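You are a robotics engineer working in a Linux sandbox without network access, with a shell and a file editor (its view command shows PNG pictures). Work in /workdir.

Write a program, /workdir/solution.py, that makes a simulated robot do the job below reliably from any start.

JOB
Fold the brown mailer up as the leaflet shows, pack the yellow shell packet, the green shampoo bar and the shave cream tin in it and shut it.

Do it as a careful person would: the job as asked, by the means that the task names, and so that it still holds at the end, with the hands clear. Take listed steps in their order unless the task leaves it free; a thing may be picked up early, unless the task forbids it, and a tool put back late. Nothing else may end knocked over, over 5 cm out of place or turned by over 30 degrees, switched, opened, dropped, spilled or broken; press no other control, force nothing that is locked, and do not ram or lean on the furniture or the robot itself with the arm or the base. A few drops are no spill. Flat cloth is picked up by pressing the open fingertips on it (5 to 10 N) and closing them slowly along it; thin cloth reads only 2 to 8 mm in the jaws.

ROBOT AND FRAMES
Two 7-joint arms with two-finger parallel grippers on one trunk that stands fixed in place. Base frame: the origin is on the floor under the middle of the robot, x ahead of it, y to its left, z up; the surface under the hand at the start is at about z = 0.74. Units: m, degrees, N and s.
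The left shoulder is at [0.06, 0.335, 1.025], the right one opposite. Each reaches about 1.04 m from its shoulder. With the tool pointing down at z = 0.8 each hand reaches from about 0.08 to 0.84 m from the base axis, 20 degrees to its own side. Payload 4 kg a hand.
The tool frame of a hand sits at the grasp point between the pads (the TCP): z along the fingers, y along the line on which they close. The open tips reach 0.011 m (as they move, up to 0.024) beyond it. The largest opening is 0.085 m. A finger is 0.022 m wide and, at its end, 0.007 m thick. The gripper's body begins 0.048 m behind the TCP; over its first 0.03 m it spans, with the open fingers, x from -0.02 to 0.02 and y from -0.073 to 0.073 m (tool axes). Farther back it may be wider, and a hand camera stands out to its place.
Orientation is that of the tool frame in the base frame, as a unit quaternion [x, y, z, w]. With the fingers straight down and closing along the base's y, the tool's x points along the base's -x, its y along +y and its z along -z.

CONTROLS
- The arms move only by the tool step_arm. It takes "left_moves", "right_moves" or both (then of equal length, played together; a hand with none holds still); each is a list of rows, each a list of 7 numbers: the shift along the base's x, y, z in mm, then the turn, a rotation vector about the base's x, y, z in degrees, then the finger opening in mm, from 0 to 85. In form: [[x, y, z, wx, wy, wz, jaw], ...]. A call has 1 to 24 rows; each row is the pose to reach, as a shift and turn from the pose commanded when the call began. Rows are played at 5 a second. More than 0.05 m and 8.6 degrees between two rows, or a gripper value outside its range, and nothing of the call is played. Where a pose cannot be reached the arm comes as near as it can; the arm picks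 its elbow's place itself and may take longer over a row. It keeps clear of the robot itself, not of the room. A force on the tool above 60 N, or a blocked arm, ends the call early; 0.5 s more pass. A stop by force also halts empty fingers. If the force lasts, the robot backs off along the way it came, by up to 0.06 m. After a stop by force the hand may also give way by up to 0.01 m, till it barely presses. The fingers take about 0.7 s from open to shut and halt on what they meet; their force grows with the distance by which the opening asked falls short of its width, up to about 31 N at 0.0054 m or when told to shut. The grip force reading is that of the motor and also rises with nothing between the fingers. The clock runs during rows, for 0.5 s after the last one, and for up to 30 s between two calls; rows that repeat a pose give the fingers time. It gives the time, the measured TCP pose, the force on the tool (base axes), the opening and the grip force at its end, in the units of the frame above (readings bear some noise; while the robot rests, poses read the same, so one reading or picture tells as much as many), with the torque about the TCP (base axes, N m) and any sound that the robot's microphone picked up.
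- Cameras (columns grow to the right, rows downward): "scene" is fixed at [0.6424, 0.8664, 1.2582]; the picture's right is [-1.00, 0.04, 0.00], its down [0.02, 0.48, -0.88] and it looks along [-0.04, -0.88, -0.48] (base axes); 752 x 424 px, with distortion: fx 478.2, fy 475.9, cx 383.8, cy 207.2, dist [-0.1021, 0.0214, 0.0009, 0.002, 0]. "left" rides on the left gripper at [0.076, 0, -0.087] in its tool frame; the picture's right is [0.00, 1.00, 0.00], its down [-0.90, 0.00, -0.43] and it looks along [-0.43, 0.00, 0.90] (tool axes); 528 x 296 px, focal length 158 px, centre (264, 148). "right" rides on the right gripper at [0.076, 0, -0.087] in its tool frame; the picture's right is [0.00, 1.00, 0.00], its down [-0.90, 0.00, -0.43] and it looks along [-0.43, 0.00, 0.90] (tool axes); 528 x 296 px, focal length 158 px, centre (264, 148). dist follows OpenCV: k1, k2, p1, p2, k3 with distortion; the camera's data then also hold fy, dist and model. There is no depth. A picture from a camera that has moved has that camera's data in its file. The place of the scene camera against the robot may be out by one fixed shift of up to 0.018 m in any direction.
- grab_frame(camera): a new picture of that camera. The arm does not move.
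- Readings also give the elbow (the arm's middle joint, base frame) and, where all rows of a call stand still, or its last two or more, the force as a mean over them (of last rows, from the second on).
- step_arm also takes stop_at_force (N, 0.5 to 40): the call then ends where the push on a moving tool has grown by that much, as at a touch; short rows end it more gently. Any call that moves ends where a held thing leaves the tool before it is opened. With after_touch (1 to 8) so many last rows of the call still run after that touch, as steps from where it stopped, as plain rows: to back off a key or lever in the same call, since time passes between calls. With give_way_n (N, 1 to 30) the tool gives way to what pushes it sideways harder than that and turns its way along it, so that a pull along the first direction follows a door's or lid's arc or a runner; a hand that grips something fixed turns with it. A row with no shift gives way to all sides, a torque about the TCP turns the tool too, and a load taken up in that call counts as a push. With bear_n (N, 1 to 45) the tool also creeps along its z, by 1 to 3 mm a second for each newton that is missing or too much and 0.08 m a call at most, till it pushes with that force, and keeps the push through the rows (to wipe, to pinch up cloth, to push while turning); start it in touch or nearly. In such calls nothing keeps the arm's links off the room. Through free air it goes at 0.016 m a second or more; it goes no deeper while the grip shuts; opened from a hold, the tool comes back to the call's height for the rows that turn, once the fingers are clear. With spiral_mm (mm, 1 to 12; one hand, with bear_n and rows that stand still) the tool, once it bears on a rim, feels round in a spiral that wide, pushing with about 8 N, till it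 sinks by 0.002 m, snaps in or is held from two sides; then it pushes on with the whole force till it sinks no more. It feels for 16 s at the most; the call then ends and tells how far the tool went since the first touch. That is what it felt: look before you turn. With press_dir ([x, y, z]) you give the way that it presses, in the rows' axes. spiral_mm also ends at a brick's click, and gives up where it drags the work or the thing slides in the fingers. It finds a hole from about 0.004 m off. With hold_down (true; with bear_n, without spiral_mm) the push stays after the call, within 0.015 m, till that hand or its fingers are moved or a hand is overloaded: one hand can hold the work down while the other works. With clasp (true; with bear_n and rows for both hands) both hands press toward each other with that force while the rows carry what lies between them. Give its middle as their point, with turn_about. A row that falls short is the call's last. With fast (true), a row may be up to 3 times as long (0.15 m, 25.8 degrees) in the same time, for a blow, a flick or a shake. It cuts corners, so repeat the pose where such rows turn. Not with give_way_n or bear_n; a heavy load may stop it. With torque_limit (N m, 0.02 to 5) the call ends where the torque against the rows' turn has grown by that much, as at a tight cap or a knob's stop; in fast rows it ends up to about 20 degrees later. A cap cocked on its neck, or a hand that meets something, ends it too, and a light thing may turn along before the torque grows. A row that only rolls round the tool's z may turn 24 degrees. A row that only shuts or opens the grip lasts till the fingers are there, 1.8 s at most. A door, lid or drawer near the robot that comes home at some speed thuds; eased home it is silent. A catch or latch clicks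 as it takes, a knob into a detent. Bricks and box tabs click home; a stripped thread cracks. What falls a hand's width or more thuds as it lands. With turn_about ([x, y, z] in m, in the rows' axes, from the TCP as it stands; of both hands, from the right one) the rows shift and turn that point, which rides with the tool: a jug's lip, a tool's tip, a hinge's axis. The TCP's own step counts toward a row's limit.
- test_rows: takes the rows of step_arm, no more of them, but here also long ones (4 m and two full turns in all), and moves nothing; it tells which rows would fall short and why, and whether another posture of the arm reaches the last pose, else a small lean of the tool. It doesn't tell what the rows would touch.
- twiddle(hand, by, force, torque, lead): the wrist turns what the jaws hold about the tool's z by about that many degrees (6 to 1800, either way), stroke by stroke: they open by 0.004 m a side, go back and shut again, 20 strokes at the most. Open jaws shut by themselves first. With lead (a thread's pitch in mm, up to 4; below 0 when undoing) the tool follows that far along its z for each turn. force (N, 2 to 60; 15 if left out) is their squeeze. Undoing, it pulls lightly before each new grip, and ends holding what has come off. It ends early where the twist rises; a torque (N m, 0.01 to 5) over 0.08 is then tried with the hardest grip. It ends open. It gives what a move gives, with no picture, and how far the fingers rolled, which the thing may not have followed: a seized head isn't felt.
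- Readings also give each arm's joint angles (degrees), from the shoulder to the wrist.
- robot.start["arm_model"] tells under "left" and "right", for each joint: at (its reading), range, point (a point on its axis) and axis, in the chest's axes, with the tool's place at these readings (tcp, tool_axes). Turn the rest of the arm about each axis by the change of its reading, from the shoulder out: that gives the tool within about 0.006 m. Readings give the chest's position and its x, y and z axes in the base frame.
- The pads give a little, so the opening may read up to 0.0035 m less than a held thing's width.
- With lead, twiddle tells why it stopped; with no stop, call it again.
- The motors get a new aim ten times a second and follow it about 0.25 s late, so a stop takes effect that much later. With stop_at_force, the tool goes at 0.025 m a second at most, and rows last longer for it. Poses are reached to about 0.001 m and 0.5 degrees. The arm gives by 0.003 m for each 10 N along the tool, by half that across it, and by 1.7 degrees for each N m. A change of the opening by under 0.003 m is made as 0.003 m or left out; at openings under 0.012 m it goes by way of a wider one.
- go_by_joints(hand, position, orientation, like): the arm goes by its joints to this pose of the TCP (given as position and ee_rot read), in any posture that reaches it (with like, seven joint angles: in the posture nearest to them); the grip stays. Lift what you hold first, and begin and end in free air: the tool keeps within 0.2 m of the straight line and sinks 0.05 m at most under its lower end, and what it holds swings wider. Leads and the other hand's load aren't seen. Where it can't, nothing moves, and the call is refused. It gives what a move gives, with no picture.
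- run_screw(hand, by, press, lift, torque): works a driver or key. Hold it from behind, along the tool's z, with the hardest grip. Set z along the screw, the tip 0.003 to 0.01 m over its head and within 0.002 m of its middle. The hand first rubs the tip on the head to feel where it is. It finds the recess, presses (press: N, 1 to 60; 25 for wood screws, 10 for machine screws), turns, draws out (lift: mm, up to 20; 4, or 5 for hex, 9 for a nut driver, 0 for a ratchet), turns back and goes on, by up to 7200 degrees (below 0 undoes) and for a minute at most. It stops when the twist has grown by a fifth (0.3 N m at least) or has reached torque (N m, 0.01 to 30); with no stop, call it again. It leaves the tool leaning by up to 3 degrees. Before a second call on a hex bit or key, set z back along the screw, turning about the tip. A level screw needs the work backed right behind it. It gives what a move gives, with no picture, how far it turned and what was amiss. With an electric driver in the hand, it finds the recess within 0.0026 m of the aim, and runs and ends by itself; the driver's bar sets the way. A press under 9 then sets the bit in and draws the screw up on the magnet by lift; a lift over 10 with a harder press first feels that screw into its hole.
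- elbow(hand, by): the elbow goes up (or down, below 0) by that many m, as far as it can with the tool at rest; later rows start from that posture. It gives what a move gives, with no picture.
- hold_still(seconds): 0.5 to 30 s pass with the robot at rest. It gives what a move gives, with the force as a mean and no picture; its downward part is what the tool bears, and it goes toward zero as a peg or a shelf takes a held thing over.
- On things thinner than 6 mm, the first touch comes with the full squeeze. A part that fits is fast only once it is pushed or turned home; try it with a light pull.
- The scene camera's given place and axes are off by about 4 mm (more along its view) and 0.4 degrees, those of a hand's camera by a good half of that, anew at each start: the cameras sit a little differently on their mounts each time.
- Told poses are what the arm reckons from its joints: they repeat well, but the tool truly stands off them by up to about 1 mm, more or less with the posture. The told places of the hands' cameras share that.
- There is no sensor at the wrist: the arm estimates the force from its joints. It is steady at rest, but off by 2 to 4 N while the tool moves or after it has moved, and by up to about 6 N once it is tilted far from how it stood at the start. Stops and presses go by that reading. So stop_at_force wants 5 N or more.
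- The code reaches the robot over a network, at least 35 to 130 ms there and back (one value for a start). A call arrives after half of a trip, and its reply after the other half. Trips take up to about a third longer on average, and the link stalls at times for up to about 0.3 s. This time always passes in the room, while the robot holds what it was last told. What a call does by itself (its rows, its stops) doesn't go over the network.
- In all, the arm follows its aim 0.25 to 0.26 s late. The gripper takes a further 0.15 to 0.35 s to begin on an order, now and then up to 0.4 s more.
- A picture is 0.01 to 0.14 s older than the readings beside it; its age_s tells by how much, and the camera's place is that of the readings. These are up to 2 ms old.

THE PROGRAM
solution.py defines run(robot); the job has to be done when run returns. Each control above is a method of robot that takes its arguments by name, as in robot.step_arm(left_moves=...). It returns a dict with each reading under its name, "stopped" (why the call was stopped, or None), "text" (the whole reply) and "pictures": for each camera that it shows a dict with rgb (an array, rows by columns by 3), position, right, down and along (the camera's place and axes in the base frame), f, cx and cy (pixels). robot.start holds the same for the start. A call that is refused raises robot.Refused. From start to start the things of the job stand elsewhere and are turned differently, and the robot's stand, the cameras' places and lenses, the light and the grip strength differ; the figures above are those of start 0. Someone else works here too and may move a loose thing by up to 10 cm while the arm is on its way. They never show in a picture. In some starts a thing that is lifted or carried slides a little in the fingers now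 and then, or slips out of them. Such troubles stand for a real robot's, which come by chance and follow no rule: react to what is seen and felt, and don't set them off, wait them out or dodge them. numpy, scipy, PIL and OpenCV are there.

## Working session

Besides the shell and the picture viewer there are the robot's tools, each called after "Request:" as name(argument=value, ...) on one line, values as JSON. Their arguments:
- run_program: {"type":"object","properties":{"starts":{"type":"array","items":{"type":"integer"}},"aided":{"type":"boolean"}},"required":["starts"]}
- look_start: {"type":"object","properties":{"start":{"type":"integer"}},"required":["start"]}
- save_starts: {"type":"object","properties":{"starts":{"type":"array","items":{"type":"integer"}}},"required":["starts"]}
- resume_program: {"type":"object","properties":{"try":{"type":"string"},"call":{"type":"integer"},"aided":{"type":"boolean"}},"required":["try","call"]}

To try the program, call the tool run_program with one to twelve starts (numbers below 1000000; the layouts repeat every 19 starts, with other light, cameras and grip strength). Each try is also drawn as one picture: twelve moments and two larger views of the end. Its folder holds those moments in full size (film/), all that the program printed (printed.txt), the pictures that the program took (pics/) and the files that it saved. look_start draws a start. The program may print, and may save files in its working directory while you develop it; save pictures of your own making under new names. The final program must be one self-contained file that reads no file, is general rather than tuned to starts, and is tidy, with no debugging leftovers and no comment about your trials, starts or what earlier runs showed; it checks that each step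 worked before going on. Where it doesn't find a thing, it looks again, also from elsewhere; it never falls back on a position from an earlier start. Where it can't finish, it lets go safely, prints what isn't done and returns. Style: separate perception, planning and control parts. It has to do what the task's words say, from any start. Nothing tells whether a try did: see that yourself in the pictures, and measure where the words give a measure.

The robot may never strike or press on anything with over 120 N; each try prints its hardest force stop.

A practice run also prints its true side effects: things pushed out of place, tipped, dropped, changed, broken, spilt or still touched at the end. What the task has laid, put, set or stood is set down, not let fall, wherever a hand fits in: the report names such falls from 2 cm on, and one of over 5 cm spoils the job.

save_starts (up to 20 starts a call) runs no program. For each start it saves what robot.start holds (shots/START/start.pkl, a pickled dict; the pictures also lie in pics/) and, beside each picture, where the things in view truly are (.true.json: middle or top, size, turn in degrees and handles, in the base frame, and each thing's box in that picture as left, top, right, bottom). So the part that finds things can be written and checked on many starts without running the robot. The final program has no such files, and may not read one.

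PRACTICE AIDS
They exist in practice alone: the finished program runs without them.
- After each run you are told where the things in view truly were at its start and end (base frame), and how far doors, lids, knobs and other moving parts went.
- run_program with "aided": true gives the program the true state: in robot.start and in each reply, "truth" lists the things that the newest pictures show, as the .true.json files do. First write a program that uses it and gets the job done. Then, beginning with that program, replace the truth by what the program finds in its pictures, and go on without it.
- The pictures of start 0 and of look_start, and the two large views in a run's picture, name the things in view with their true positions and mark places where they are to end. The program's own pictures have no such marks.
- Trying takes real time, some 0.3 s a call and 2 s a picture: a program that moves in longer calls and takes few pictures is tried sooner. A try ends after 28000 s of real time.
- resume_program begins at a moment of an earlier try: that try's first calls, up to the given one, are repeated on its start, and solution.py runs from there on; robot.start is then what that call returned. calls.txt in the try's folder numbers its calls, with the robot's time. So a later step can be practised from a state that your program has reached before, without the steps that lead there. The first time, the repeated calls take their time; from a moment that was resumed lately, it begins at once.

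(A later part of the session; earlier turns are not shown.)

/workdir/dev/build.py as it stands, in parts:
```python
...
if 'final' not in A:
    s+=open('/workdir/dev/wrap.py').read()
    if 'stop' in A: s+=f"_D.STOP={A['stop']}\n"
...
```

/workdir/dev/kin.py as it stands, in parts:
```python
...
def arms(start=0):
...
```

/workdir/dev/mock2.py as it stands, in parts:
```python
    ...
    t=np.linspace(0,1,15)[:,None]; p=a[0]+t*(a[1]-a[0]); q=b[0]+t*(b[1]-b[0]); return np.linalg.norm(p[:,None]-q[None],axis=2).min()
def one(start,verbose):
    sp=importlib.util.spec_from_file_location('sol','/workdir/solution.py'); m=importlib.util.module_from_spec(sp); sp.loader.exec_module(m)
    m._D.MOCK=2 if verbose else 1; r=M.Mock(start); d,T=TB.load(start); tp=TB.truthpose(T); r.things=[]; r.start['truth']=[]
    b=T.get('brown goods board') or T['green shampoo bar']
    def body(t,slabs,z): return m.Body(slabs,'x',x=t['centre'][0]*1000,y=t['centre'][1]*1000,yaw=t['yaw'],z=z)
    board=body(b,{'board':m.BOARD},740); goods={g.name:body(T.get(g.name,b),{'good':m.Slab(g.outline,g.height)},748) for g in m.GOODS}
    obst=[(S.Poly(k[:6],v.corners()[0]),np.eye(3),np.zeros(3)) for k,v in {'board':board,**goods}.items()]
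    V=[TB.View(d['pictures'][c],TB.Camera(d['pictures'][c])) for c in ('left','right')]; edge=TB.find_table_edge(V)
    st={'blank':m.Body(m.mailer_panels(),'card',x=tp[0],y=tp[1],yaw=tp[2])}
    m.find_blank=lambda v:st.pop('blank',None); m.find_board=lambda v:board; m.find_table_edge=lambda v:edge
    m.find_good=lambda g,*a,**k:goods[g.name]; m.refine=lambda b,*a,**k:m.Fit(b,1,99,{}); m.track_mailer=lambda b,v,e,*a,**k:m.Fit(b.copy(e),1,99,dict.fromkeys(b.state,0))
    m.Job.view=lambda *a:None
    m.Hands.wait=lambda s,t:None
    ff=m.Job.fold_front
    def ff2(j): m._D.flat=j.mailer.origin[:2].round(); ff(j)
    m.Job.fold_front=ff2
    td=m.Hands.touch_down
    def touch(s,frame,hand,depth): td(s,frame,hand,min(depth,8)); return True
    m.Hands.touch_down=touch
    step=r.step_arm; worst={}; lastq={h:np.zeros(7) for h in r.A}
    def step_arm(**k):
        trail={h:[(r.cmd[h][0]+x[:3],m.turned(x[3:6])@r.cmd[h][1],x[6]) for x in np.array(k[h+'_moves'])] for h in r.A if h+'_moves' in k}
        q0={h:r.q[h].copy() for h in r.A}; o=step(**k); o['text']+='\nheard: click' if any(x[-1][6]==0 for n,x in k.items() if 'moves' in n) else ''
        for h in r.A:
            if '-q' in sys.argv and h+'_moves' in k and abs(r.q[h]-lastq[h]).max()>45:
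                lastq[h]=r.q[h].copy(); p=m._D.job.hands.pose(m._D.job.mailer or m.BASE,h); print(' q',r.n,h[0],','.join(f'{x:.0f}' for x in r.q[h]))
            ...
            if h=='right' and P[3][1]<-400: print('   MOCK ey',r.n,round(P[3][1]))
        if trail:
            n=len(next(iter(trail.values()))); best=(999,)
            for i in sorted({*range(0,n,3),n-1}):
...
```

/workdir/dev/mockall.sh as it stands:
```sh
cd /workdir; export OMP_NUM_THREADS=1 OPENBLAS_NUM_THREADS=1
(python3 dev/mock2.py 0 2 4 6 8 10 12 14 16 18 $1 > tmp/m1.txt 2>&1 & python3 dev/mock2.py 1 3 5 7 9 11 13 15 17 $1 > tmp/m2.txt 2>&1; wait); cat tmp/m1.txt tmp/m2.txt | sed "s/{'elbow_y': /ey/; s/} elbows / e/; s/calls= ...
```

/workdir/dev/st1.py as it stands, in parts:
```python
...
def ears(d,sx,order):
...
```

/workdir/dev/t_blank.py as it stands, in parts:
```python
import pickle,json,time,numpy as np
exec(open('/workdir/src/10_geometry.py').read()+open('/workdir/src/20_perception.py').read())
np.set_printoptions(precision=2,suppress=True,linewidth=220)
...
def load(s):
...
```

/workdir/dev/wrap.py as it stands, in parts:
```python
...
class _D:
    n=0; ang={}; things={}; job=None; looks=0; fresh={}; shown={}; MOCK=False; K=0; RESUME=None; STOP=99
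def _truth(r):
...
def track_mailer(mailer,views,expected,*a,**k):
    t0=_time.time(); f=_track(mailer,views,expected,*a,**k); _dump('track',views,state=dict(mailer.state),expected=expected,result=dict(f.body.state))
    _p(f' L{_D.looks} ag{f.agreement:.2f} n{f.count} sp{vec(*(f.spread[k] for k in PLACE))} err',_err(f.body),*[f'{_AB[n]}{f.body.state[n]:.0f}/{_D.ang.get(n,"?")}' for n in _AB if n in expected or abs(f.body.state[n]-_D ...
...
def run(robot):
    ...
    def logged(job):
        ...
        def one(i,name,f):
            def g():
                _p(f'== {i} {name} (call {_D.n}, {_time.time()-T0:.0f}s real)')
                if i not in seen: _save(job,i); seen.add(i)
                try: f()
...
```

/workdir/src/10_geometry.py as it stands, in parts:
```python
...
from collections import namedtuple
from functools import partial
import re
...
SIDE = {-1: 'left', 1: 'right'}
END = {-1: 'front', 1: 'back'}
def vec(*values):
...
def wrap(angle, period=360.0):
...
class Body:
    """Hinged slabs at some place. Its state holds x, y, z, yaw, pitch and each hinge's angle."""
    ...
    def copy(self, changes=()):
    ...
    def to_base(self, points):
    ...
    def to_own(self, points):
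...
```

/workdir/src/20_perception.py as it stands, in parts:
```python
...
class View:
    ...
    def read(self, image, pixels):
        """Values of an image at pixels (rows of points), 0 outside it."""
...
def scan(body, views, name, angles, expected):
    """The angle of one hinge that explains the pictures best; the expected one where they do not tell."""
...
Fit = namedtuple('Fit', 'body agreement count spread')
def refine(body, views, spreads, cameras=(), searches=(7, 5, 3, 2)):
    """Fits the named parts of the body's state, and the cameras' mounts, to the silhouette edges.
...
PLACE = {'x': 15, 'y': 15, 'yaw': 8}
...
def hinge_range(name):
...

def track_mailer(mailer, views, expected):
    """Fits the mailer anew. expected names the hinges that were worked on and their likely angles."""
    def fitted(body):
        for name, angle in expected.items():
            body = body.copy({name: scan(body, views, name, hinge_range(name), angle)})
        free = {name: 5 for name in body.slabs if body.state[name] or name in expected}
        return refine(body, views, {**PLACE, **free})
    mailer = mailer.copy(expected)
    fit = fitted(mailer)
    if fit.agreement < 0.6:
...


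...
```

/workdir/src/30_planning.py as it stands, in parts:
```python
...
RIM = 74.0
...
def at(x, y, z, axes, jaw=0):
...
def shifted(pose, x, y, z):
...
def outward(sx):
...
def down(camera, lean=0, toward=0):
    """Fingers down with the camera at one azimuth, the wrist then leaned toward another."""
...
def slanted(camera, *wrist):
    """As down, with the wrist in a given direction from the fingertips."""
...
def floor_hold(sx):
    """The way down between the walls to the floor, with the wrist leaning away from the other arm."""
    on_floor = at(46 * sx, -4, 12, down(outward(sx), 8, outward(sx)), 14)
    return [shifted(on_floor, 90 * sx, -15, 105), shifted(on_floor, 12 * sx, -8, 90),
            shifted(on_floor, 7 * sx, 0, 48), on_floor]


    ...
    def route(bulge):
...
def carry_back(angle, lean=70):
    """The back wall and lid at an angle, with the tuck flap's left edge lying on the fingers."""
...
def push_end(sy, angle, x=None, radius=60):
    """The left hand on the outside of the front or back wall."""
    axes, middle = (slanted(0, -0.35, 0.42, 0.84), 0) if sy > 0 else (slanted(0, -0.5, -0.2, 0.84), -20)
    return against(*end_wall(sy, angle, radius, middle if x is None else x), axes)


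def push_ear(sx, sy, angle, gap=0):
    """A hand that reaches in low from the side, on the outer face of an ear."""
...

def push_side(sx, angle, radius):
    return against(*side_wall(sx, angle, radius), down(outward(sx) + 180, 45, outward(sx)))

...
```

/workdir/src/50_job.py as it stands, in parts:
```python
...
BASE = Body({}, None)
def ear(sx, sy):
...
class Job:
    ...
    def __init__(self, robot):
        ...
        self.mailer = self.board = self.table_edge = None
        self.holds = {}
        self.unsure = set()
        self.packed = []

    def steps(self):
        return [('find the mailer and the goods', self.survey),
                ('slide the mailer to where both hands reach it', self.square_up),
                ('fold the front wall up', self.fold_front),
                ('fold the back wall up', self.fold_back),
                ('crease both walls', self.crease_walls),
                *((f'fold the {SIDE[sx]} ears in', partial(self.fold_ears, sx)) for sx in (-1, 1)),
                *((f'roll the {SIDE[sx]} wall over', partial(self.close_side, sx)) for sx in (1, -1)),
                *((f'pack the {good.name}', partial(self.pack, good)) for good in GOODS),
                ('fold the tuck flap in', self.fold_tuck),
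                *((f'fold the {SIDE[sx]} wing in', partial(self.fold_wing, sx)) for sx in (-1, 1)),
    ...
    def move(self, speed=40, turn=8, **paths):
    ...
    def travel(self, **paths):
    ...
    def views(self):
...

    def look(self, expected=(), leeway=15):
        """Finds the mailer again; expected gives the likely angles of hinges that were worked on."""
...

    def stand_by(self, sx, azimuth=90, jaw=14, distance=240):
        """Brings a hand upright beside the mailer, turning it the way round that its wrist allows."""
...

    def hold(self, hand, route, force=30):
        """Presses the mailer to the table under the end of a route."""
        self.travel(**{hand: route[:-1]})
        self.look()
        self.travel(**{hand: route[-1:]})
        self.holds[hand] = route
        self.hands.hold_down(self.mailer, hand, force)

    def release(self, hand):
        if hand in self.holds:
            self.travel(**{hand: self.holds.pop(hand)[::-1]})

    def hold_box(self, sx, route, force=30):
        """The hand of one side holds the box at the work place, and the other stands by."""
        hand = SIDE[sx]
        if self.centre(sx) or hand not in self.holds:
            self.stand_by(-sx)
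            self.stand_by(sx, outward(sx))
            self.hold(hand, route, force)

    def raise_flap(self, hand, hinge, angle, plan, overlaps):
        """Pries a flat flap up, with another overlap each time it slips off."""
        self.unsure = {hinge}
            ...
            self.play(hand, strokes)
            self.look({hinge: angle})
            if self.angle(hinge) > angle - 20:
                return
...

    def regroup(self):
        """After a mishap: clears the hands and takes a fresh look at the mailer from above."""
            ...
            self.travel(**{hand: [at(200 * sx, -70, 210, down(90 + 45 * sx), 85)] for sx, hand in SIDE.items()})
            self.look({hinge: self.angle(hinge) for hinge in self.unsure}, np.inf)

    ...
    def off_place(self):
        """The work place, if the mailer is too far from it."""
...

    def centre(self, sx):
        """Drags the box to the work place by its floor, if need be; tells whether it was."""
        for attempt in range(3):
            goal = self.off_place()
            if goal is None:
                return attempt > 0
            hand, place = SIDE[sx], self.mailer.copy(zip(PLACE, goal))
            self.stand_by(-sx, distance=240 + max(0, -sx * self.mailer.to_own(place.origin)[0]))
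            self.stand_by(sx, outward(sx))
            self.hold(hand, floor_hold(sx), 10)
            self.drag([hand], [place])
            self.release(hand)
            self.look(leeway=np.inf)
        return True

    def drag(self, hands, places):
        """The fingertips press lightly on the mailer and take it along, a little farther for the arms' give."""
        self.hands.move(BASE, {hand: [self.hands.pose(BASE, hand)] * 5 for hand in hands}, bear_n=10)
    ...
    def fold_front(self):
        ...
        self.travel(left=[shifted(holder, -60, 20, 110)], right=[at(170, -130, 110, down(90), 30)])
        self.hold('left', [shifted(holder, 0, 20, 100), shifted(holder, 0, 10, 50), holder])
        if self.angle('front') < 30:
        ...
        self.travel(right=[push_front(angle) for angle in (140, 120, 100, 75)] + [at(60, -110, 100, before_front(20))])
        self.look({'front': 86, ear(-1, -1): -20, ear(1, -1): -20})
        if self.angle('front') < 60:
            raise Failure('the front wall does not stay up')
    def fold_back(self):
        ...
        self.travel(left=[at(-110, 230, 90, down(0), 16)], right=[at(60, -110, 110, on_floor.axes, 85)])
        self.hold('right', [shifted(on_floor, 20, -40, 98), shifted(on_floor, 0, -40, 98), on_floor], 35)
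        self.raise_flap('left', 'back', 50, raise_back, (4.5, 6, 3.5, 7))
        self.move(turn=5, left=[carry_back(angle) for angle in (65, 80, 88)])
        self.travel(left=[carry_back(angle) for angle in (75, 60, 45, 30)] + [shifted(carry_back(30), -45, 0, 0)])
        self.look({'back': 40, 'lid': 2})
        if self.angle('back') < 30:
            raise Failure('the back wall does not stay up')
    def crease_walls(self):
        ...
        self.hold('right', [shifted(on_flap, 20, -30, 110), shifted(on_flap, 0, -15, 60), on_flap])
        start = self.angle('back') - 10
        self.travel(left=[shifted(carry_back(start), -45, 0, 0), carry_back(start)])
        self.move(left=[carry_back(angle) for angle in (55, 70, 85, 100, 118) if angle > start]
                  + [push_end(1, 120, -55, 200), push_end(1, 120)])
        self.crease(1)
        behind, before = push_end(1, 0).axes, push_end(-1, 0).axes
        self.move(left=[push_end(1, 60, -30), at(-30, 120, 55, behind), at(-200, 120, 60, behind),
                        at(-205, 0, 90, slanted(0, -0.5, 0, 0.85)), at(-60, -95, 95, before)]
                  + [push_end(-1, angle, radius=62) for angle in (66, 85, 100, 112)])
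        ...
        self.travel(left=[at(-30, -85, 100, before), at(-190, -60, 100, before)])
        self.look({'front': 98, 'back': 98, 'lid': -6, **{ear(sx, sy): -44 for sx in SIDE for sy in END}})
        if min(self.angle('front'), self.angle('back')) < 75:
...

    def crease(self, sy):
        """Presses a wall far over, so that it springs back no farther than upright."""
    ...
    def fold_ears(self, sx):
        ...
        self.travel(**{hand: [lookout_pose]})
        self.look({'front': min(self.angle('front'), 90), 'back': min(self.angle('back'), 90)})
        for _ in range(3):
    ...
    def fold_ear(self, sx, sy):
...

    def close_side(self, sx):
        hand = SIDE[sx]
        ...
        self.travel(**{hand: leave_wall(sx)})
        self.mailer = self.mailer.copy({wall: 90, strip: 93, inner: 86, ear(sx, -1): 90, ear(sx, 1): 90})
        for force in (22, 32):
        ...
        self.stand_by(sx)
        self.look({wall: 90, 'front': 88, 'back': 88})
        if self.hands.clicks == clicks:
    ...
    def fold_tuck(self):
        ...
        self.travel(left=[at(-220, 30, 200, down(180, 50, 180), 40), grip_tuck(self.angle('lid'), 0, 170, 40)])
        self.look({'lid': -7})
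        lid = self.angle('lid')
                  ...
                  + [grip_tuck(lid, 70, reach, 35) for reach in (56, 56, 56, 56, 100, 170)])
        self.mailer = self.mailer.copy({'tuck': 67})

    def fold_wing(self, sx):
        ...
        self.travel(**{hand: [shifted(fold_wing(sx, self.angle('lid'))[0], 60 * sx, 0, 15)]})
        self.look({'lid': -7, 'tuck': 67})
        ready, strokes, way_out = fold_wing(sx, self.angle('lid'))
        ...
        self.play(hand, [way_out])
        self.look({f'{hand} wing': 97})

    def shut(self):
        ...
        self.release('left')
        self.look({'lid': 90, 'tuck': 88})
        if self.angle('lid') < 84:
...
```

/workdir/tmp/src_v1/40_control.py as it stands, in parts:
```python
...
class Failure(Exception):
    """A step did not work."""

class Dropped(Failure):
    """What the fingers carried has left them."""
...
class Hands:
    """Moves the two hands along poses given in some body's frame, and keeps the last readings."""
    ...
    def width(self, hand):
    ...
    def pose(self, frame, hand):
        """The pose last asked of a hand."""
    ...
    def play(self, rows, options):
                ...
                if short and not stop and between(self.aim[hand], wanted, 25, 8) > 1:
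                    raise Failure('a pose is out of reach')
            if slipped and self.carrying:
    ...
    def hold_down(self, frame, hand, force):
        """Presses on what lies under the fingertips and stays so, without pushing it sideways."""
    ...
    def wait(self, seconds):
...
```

```bash
cd /workdir; f(){ grep -v "elbow" | cut -c1-165; }; sed -n '/== 5/,$p' runs/043_start3/log.txt | f | awk 'NR<=4 || /L[0-9]+ |==|FAIL|!|E-?[0-9]/' | head -42; echo; sed -n '/== 3/,$p' runs/043_start10/log.txt | f | sed -n '14,24p'
```

```text
== 5 fold the left ears in (call 116, 455s real)
#117 204s l:[-244 -29 129] F[-1 1 1] w14 [1. -1.8 -0.1] 
#118 208s l:[-243 -30 130] F[0 1 0] w14 [1. -1.8 -0.1] 
#119 209s r:[239 -30 130] F[1 0 0] w14 [1. -1.8 -0.1] 
 L20 ag0.84 n308 sp[0.2 0.2 0.1] err [0.1 -1.9 0.2]
 L21 ag0.93 n376 sp[0.2 0.2 0.1] err [-0.5 -0.7 0.1]
 L22 ag0.82 n301 sp[0.2 0.2 0.1] err [-1. -0.8 0.2]
 L23 ag0.79 n183 sp[0.2 0.3 0.1] err [-1. -0.7 0.2] F90/89.4 B85/84.8
#147 244s l:[-100 111 17] F[-1 2 3] w0 [-1. -0.9 0.3] LBE-42
#148 247s l:[-77 32 15] F[-1 -1 2] w0 [-1.1 -0.9 0.3] B87 LBE140
#150 252s l:[-180 33 30] F[3 1 2] w0 [-1. -0.9 0.3] LBE80
#152 258s l:[-77 -34 16] F[-1 1 3] w0 [-1. -0.7 0.2] LFE137
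#154 263s l:[-178 -34 31] F[2 1 0] w0 [-1.2 -0.7 0.2] F88 LFE78
 L24 ag0.82 n161 sp[0.2 0.4 0.1] err [-1.4 -1.3 -0.3] F88/87.6 B86/86.3 LFE80/77.6 LBE80/80.1
== 6 fold the right ears in (call 157, 586s real)
 L25 ag0.93 n310 sp[0.1 0.2 0.1] err [-0.5 -1.1 -0.2]
 L26 ag0.86 n181 sp[0.2 0.2 0.1] err [-0.2 -0.5 -0.1] F89/87.6 B86/86.2
#182 309s r:[99 110 16] F[-1 2 1] w0 [-0.2 -0.5 -0.1] RBE-42
#183 312s r:[77 34 16] F[0 0 2] w0 [-0.1 -0.5 -0.1] RBE140 B86
#185 318s r:[178 34 31] F[-1 3 1] w0 [-0.2 -0.5 -0.1] RBE80 B84
#192 326s r:[95 -114 17] F[2 -5 3] w0 [-2.4 6.4 3.8] RFE-88 F86
#193 329s r:[79 -32 13] F[4 -4 1] w0 [-24.2 42.4 33.7] RFE-94
#195 334s r:[181 -30 31] F[-1 2 0] w0 [-24.1 42.2 33.6] RFE-54
 L27 ag0.04 n13 sp[1.6 1.2 0.6] err [-23. 41.4 35.] F107/85.3 B1/84.1 RFE80/-53.6 RBE-60/80.0
FAIL the mailer cannot be made out
#199 340s l:[-57 -9 106] F[-1 -1 0] w23 [-20.5 37.1 33.8] RFE-50 F83
 L28 ag0.98 n258 sp[0.2 0.2 0.1] err [-1.8 -0.2 0.] RFE-51/-50.3 RBE-39/80.0
== 6 fold the right ears in (call 207, 778s real)
 L29 ag0.88 n281 sp[0.2 0.2 0.1] err [-1.1 -0.1 0.] RBE-39/80.0
 L30 ag0.93 n426 sp[0.2 0.2 0.] err [-0.4 -0. 0.1] RBE-39/80.0
 L31 ag0.88 n281 sp[0.2 0.2 0.1] err [-0.7 -0.3 0.1] RBE-39/80.0
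 L32 ag0.74 n161 sp[0.2 0.2 0.1] err [-0.1 0. 0.1] F84/82.9 B81/81.7 RBE-39/80.0
#238 ! right hand out of reach, approached as far as the arm can: row 1 (row 1: joint 4 at its end (1 is at the shoulder); short by 0.035 m and 6.0 degrees)
FAIL a pose is out of reach
#240 ! right hand out of reach, approached as far as the arm can: row 4 (row 4: joint 4 at its end (1 is at the shoulder); short by 0.011 m and 0.0 degrees)
#242 ! right hand out of reach, approached as far as the arm can: row 4 (row 4: joint 4 at its end (1 is at the shoulder); short by 0.011 m and 0.0 degrees)
END 863s real [505.1 167.9 -51.8] RO0 RFE-50 RT-0 RBE80 F83 B82 RI0 RW-0 LID-5 LO0 LFE77 LT0 LI0 LBE80 LW-0 T0

#66 103s l:[-90 272 4] F[-5 2 1] w20 [0.2 2. -0.7] 
#67 105s l:[-91 270 4] F[-4 2 2] w19 [0.1 2.3 -1.] 
#68 108s l:[-84 269 8] F[0 2 1] w19 [0.2 2.6 -1.3] B4 LID3
#69 112s l:[-62 208 139] F[5 2 2] w0 [0.2 3. -1.5] B42 LID10
 L14 ag0.61 n123 sp[0.3 0.7 0.1] err [0.3 1.4 0.2] B50/42.2 LID0/10.5 LFE107/-18.6
#72 114s l:[-62 83 199] F[3 2 3] w0 [0.3 1.4 0.2] B81
#73 ! left hand out of reach, approached as far as the arm can: row 9 (row 9: joint 4 at its end (1 is at the shoulder); short by 0.023 m and 0.0 degrees)
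#73 117s l:[-63 248 81] F[4 1 4] w0 [0.3 1.4 0.2] B32 LID1
FAIL a pose is out of reach
#74 ! left hand out of reach, approached as far as the arm can: row 4 (row 4: joint 4 at its end (1 is at the shoulder); short by 0.015 m and 0.0 degrees)
#74 119s l:[-66 247 83] F[3 1 3] w10 [0.3 1.4 0.2] 
```

```bash
cd /workdir; f(){ grep -v "elbow" | cut -c1-200; }; grep -A14 "Traceback" runs/043_start1/log.txt | tail -9 | f; grep -B3 "FAIL a pose" runs/043_start1/log.txt | head -5 | f; sed -n '/== 1/,/== 2/p' runs/043_start7/log.txt | grep " L" | f | cut -c1-90;  grep -B3 "FAIL the mailer has moved" runs/043_start7/log.txt | f
```

```text
 ~~~~~~~~~~~~~~~~^^
 File "solution.py", line 1387, in slide_blank
 places, grips = slide_stretch(self.mailer, goal, self.board, self.table_edge)
 ~~~~~~~~~~~~~^^^^^^^^^^^^^^^^^^^^^^^^^^^^^^^^^^^^^^^^^^^^^^^^
 File "solution.py", line 731, in slide_stretch
 grips = slide_grips([mailer] + places[:count], table_edge)
 File "solution.py", line 696, in slide_grips
 spots = [(133, 0), (205, 0), (120, 95), (50, 95)] + [(120, -92), (50, -95)] * (places[0].state['front'] < 10)
 ~~~~~~~~~~~~~~~~~~~~~~~~^~~~~~~~~~~~~~~~~~~~~~~~~~~~~~~~~
#114 ! left hand out of reach, approached as far as the arm can: row 2 (row 2: joint 4 at its end (1 is at the shoulder); short by 0.011 m and 0.0 degrees)
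#114 205s l:[-30 -101 51] F[-2 -1 0] w0 [-0.4 -1.4 0.3] 
FAIL a pose is out of reach
--
 L4 ag0.99 n413 sp[0.2 0.2 0.1] err [0.7 -0.2 -0.1]
 L5 ag0.92 n433 sp[0.2 0.2 0.1] err [-0.6 0.3 -0.3]
 L6 ag0.98 n423 sp[0.2 0.2 0.] err [0.9 -0.1 -0.2]
 L7 ag0.96 n432 sp[0.2 0.2 0.1] err [0.8 0.3 -0.2]
 L8 ag0.90 n422 sp[0.2 0.2 0.1] err [0.9 0.5 -0.2]
 L9 ag0.85 n276 sp[0.2 0.2 0.1] err [0.8 0.4 -0.]
#116 213s r:[241 -30 130] F[0 1 0] w14 [2.7 -0.3 -0.5] 
#117 216s r:[53 -4 60] F[-1 0 1] w14 [-18.2 4.5 2.9] B95
 L20 ag0.87 n308 sp[0.2 0.2 0.1] err [0.4 0.9 0.2]
FAIL the mailer has moved
```

```bash
cd /workdir
python3 - <<'E'
p='src/30_planning.py'; s=open(p).read()
s=s.replace("+ [(120, -92), (50, -95)] * (places[0].state['front'] < 10)\n","\n    if places[0].state['front'] < 10:\n        spots += [(120, -92), (50, -95)]\n").replace("(50, 95)] \n","(50, 95)]\n")
s=s.replace('''    return [shifted(on_floor, 90 * sx, -15, 105), shifted(on_floor, 12 * sx, -8, 90),
            shifted(on_floor, 7 * sx, 0, 48), on_floor]''','''    return [shifted(on_floor, 100 * sx, -26, 100), shifted(on_floor, 10 * sx, -20, 85),
            shifted(on_floor, 7 * sx, -4, 55), on_floor]''')
s=s.replace('''    axes, middle = (slanted(0, -0.35, 0.42, 0.84), 0) if sy > 0 else (slanted(0, -0.5, -0.2, 0.84), -20)
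''','''    if sy > 0:
        axes, middle = slanted(0, -0.35, 0.42, 0.84), 0
    else:
        axes, middle = slanted(0, -0.5, np.interp(angle, (90, 140), (0.05, -0.2)), 0.84), -20
''')
s=s.replace('''def push_side(''','''def fold_ear(sx, sy, angle):
    """The way round the tip of an ear that stands at an angle, the stroke that folds it and the way out."""
    start = int(np.clip(angle + 9, -40, 60))
    ready, clear = push_ear(sx, sy, start, 22), push_ear(sx, sy, 80, 6)
    way_in = [ready._replace(point=vec(185 * sx, 95 * sy, 35)), shifted(ready, 58 * sx, 20 * sy, 15),
              shifted(ready, 20 * sx, 14 * sy, 4), ready]
    stroke = [push_ear(sx, sy, step) for step in (*range(start, 130, 20), 135, 150)]
    return way_in, stroke, [push_ear(sx, sy, 125), push_ear(sx, sy, 105), clear, shifted(clear, 65 * sx, 0, 15)]


def push_side(''')
open(p,'w').write(s)

p='src/20_perception.py'; s=open(p).read()
s=s.replace('''def track_mailer(mailer, views, expected):
    """Fits the mailer anew. expected names the hinges that were worked on and their likely angles."""
    def fitted(body):
        for name, angle in expected.items():
            body = body.copy({name: scan(body, views, name, hinge_range(name), angle)})
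        free = {name: 5 for name in body.slabs if body.state[name] or name in expected}
        return refine(body, views, {**PLACE, **free})
    mailer = mailer.copy(expected)
''','''def track_mailer(mailer, views, doubtful):
    """Fits the mailer anew. The doubtful hinges may stand far from where they are believed to."""
    def fitted(body):
        for name in doubtful:
            body = body.copy({name: scan(body, views, name, hinge_range(name), body.state[name])})
        free = {name: 5 for name in body.slabs if body.state[name] or name in doubtful}
        return refine(body, views, {**PLACE, **free})
''')
open(p,'w').write(s)

p='src/50_job.py'; s=open(p).read()
def sub(a,b,new):
    global s
    i=s.index(a); j=s.index(b,i); s=s[:i]+new+s[j:]
s=s.replace("""                ('crease both walls', self.crease_walls),
                *((f'fold the {SIDE[sx]} ears in', partial(self.fold_ears, sx)) for sx in (-1, 1)),""","""                ('crease both walls', self.crease_walls),
                *((f'fold the {SIDE[sx]} ears in', partial(self.fold_ears, sx)) for sx in (1, -1)),""")
sub("    def look(self","    def stand_by(",'''    def expect(self, angles):
        self.mailer = self.mailer.copy(angles)

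    def look(self, *doubtful, leeway=20):
        """Finds the mailer again, and the angles of the hinges in doubt wherever they stand."""
        before, fit = self.mailer, track_mailer(self.mailer, self.views(), doubtful)
        if fit.agreement < 0.35 or fit.count < 15:
            raise Failure('the mailer cannot be made out')
        self.mailer = fit.body
        if np.linalg.norm(self.mailer.origin - before.origin) > leeway:
            raise Failure('the mailer has moved')

''')
sub("    def hold(self","    def raise_flap(",'''    def hold(self, hand, route, force=30):
        """Presses the mailer to the table under the end of a route, whose second pose is still above it."""
        self.travel(**{hand: route[:2]})
        self.look()
        self.holds[hand] = route
        if self.hands.move(self.mailer, {hand: route[1:]}, stop_at_force=15):
            raise Failure('something is in the way of the holding hand')
        self.hands.hold_down(self.mailer, hand, force)

    def release(self, hand):
        if hand in self.holds:
            self.travel(**{hand: self.holds.pop(hand)[::-1]})

    def hold_box(self, sx, route, force=30):
        """The hand of one side holds the box at the work place, and the other stands by."""
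        self.centre(sx)
        if SIDE[sx] not in self.holds:
            self.stand_by(-sx)
            self.stand_by(sx, outward(sx))
            self.hold(SIDE[sx], route, force)

''')
s=s.replace("            self.look({hinge: angle})\n","            self.expect({hinge: angle - 6})\n            self.look(hinge)\n")
sub("        self.holds = {}\n        for hand in self.cameras:","    def regroup(",'''        self.holds = {}
        for sx, hand in SIDE.items():
            here = self.hands.pose(BASE, hand)
            loose = here._replace(jaw=min(self.hands.width(hand) + 10, 85))
            self.hands.move(BASE, {hand: [loose] * 3})
            if here.point[2] < 260:
                with suppress(OutOfReach):
                    self.hands.move(BASE, {hand: [shifted(loose, *(-70 * here.axes[:, 2]))]}, 20)
                here = self.hands.pose(BASE, hand)
                toward_middle = np.clip(vec(480, -200 * sx, 0) - here.point, -40, 40) * (1, 0, 0)
                with suppress(OutOfReach):
                    self.hands.move(BASE, {hand: [shifted(here, *toward_middle + Z * max(130 - here.point[2], 30))]}, 20)

''')
s=s.replace("self.look({hinge: self.angle(hinge) for hinge in self.unsure}, np.inf)","self.look(*self.unsure, leeway=np.inf)")
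sub("    def centre(self","    def drag(",'''    def centre(self, sx):
        """Drags the box to the work place by its floor, if need be."""
        hand = SIDE[sx]
        for _ in range(3):
            goal = self.off_place()
            if goal is None:
                return
            place = self.mailer.copy(zip(PLACE, goal))
            self.stand_by(-sx, distance=240 + max(0, -sx * self.mailer.to_own(place.origin)[0]))
            if hand not in self.holds or self.holds[hand][-1].point[2] > RIM:
                self.stand_by(sx, outward(sx))
                self.hold(hand, floor_hold(sx), 10)
            self.drag([hand], [place])
            self.release(hand)
            self.look(leeway=np.inf)

''')
s=s.replace("        self.look({'front': 86, ear(-1, -1): -20, ear(1, -1): -20})\n","        self.expect({'front': 86, ear(-1, -1): -20, ear(1, -1): -20})\n        self.look('front')\n")
s=s.replace("self.hold('left', [shifted(holder, 0, 20, 100), shifted(holder, 0, 10, 50), holder])","self.hold('left', [shifted(holder, 0, 20, 100), shifted(holder, 0, 10, 40), holder])")
s=s.replace("[shifted(on_floor, 20, -40, 98), shifted(on_floor, 0, -40, 98), on_floor], 35)","[shifted(on_floor, 20, -40, 98), shifted(on_floor, 0, -32, 78), on_floor], 35)")
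sub("        self.travel(left=[carry_back(angle) for angle in (75, 60, 45, 30)]","        if self.angle('back') < 30:",'''        self.travel(left=[carry_back(angle) for angle in (75, 60, 42)])
        self.expect({'back': 40, 'lid': 2})
        self.look('back')
''')
s=s.replace("self.travel(left=[shifted(carry_back(start), -70, 0, 0), carry_back(start)])","XX")
sub("        start = self.angle('back') - 10","        self.move(left=[carry_back(angle) for angle in (55",'''        start = self.angle('back')
        if np.linalg.norm(self.hands.tip(self.mailer, 'left') - carry_back(start).point) > 50:
            self.travel(left=[shifted(carry_back(start), -30, 0, 0), shifted(carry_back(start - 6), -30, 0, 0),
                              carry_back(start - 6)])
''')
s=s.replace("at(-205, 0, 90, slanted(0, -0.5, 0, 0.85)), at(-60, -95, 95, before)]","at(-205, 0, 90, before), at(-60, -95, 95, before)]")
sub("        self.look({'front': 98,","    def crease(self",'''        self.expect({'front': 98, 'back': 98, 'lid': -6, **{ear(sx, sy): -44 for sx in SIDE for sy in END}})
        self.stand_by(-1)
        self.look('front', 'back')
        if min(self.angle('front'), self.angle('back')) < 75:
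            raise Failure('the front or back wall does not stay up')
        self.stand_by(-1, 180)
        self.hold('left', floor_hold(-1))
        self.expect({wall: min(self.angle(wall), 90) for wall in END.values()})
        self.stand_by(1)

''')
sub("        self.look({'front': min(self.angle('front'), 90)","    def close_side(",'''        self.look(*ears)
        for _ in range(3):
            for name, sy in ears.items():
                if self.angle(name) < 60:
                    way_in, stroke, way_out = fold_ear(sx, sy, self.angle(name))
                    self.travel(**{hand: way_in})
                    self.move(**{hand: stroke})
                    self.hands.wait(3)
                    self.move(**{hand: way_out})
                    self.expect({name: 80, END[sy]: 86})
            self.travel(**{hand: [lookout_pose]})
            self.look(*ears)
            if min(map(self.angle, ears)) >= 60:
                return
        raise Failure(f'the {hand} ears do not stay in')

''')
s=s.replace("self.mailer = self.mailer.copy({wall: 90, strip: 93, inner: 86, ear(sx, -1): 90, ear(sx, 1): 90})","self.expect({wall: 90, strip: 93, inner: 86, ear(sx, -1): 90, ear(sx, 1): 90, 'front': 88, 'back': 88})")
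s=s.replace("self.look({wall: 90, 'front': 88, 'back': 88})","self.look(wall)")
s=s.replace("self.look({'lid': -7})","self.look('lid')").replace("self.look({'lid': -7, 'tuck': 67})","self.look('lid', 'tuck')")
s=s.replace("self.mailer = self.mailer.copy({'tuck': 67})","self.expect({'tuck': 67})")
s=s.replace("        self.look({f'{hand} wing': 97})","        self.expect({f'{hand} wing': 97})\n        self.look(f'{hand} wing')")
s=s.replace("        self.look({'lid': 90, 'tuck': 88})","        self.expect({'lid': 90, 'tuck': 88})\n        self.look('lid')")
open(p,'w').write(s)

p='src/40_control.py'; s=open(p).read()
s=s.replace('''class Dropped(Failure):''','''class OutOfReach(Failure):
    """An arm has fallen well short of a pose."""


class Dropped(Failure):''').replace("raise Failure('a pose is out of reach')","raise OutOfReach('a pose is out of reach')")
open(p,'w').write(s)
p='dev/wrap.py'; s=open(p).read()
s=s.replace("state=dict(mailer.state),expected=expected,","state=dict(mailer.state),expected=tuple(expected),")
open(p,'w').write(s)
p='dev/mock2.py'; s=open(p).read()
s=s.replace("m.Fit(b.copy(e),1,99,dict.fromkeys(b.state,0))","m.Fit(b.copy({k:np.float64(x) for k,x in b.state.items()}),1,99,dict.fromkeys(b.state,0))")
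s=s.replace("        if trail:\n","        if trail and m._D.job.mailer:\n            for h,rows in trail.items():\n                for p_,R_,_ in rows: WR.append((m._D.step,h,r.n,*m._D.job.mailer.to_own(p_-R_[:,2]*LW(r.A[h]))))\n        if trail:\n")
s=s.replace("def one(start","WR=[]\nLW=lambda A:np.linalg.norm(A.t-A.P[5])\ndef one(start")
s+="import pickle; pickle.dump(WR,open('/workdir/tmp/wr.pkl','wb'))\n"
s=s.replace("    m.Hands.touch_down=touch","    m.Hands.touch_down=touch\n    mv=m.Hands.move\n    def mv2(s,f,p,*a,**k):\n        if k.get('stop_at_force')==15: k.pop('stop_at_force')\n        return mv(s,f,p,*a,**k)\n    m.Hands.move=mv2")
open(p,'w').write(s)
p='dev/wrap.py'; s=open(p).read()
s=s.replace("                if i not in seen:","                _D.step=i\n                if i not in seen:").replace("n=0; ang={}","step=0; n=0; ang={}")
open(p,'w').write(s)
E
sed -i 's/^from functools import partial/from contextlib import suppress\nfrom functools import partial/' src/10_geometry.py
cat > dev/reach.py <<'E'
import pickle,sys,numpy as np
sys.path.insert(0,'/workdir/dev'); import kin
A=kin.arms(12); W=pickle.load(open('/workdir/tmp/wr.pkl','rb'))
def dist(h,P,x,y,yaw):
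    c,s=np.cos(np.radians(yaw)),np.sin(np.radians(yaw)); B=P@np.array([[c,s,0],[-s,c,0],[0,0,1]])+[x,y,740]; return np.linalg.norm(B-A[h].P[1],axis=1)
LO,HI=250,722
for st in sorted({w[0] for w in W}):
    if st in(0,1,9,10,11): continue
    P={h:np.array([w[3:] for w in W if w[0]==st and w[1]==h]).reshape(-1,3) for h in A}; N={h:[w[2] for w in W if w[0]==st and w[1]==h] for h in A}; o=[]
    for y in (160,230,300):
        xs=np.arange(380,640,4); D=[{h:dist(h,P[h],x,y,-90) for h in A if len(P[h])} for x in xs]
        lo=[min(d.min() for d in q.values())>LO for q in D]; hi=[max(d.max() for d in q.values())<HI for q in D]
        i=np.argmax(lo) if any(lo) else -1; j=len(hi)-1-np.argmax(hi[::-1]) if any(hi) else 0
        hl=min(D[i],key=lambda h:D[i][h].min()); hh=max(D[j],key=lambda h:D[j][h].max())
        o.append(f'y{y}: {xs[i]}({hl[0]}{N[hl][D[i][hl].argmin()]})..{xs[j]}({hh[0]}{N[hh][D[j][hh].argmax()]})')
    print(st,*o)
E
python3 dev/build.py; python3 dev/mock2.py 12 -v > tmp/m12.txt; grep -c . tmp/m12.txt; grep "MOCK [0-9a]\|Trying\|Error" tmp/m12.txt | cut -c1-150 | head; python3 dev/reach.py; python3 - <<'E'
import sys; sys.path.insert(0,'dev')
from looks import *; import kin
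A=kin.arms(12)['left']; L=np.linalg.norm(A.t-A.P[5]); print('L',L,A.P[1])
for place,tip,ax in (((453,285,-93),(-63,248,81),down(0,70,180)),((461,149,-86),(-30,-101,51),slanted(0,-.5,-.2,.84))):
    b=Body({},None,**dict(zip(PLACE,place))); print(np.linalg.norm(b.to_base(vec(*tip)-ax[:,2]*(L+24))-A.P[1]))
E
```

```text
287
2 y160: 380(r25)..592(l13) y230: 380(l12)..604(l13) y300: 380(l12)..596(r20)
3 y160: 380(r30)..496(l42) y230: 380(r30)..476(l42) y300: 380(l29)..444(l42)
4 y160: 396(l60)..504(l59) y230: 380(l60)..488(l59) y300: 380(l60)..460(l59)
5 y160: 476(r89)..580(r83) y230: 440(r89)..568(r83) y300: 380(r89)..544(r83)
6 y160: 380(l109)..536(l106) y230: 380(l109)..504(l106) y300: 380(l93)..464(l106)
7 y160: 380(r136)..636(r128) y230: 380(l121)..604(r113) y300: 380(l121)..532(r113)
8 y160: 408(l174)..636(r154) y230: 420(l173)..604(r154) y300: 416(l169)..532(r154)
12 y160: 380(l224)..624(l236) y230: 380(l224)..584(l236) y300: 380(l224)..528(l236)
13 y160: 380(l245)..592(l242) y230: 380(l245)..552(l242) y300: 380(l245)..504(l242)
14 y160: 380(l255)..636(r258) y230: 380(l255)..624(r258) y300: 380(l255)..604(r258)
15 y160: 380(l275)..488(r265) y230: 380(l275)..420(r265) y300: 380(l275)..380(r265)
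L 309.5000807754335 [  60.6  335.3 1024.9]
735.57199075751
224.1678175934703
```

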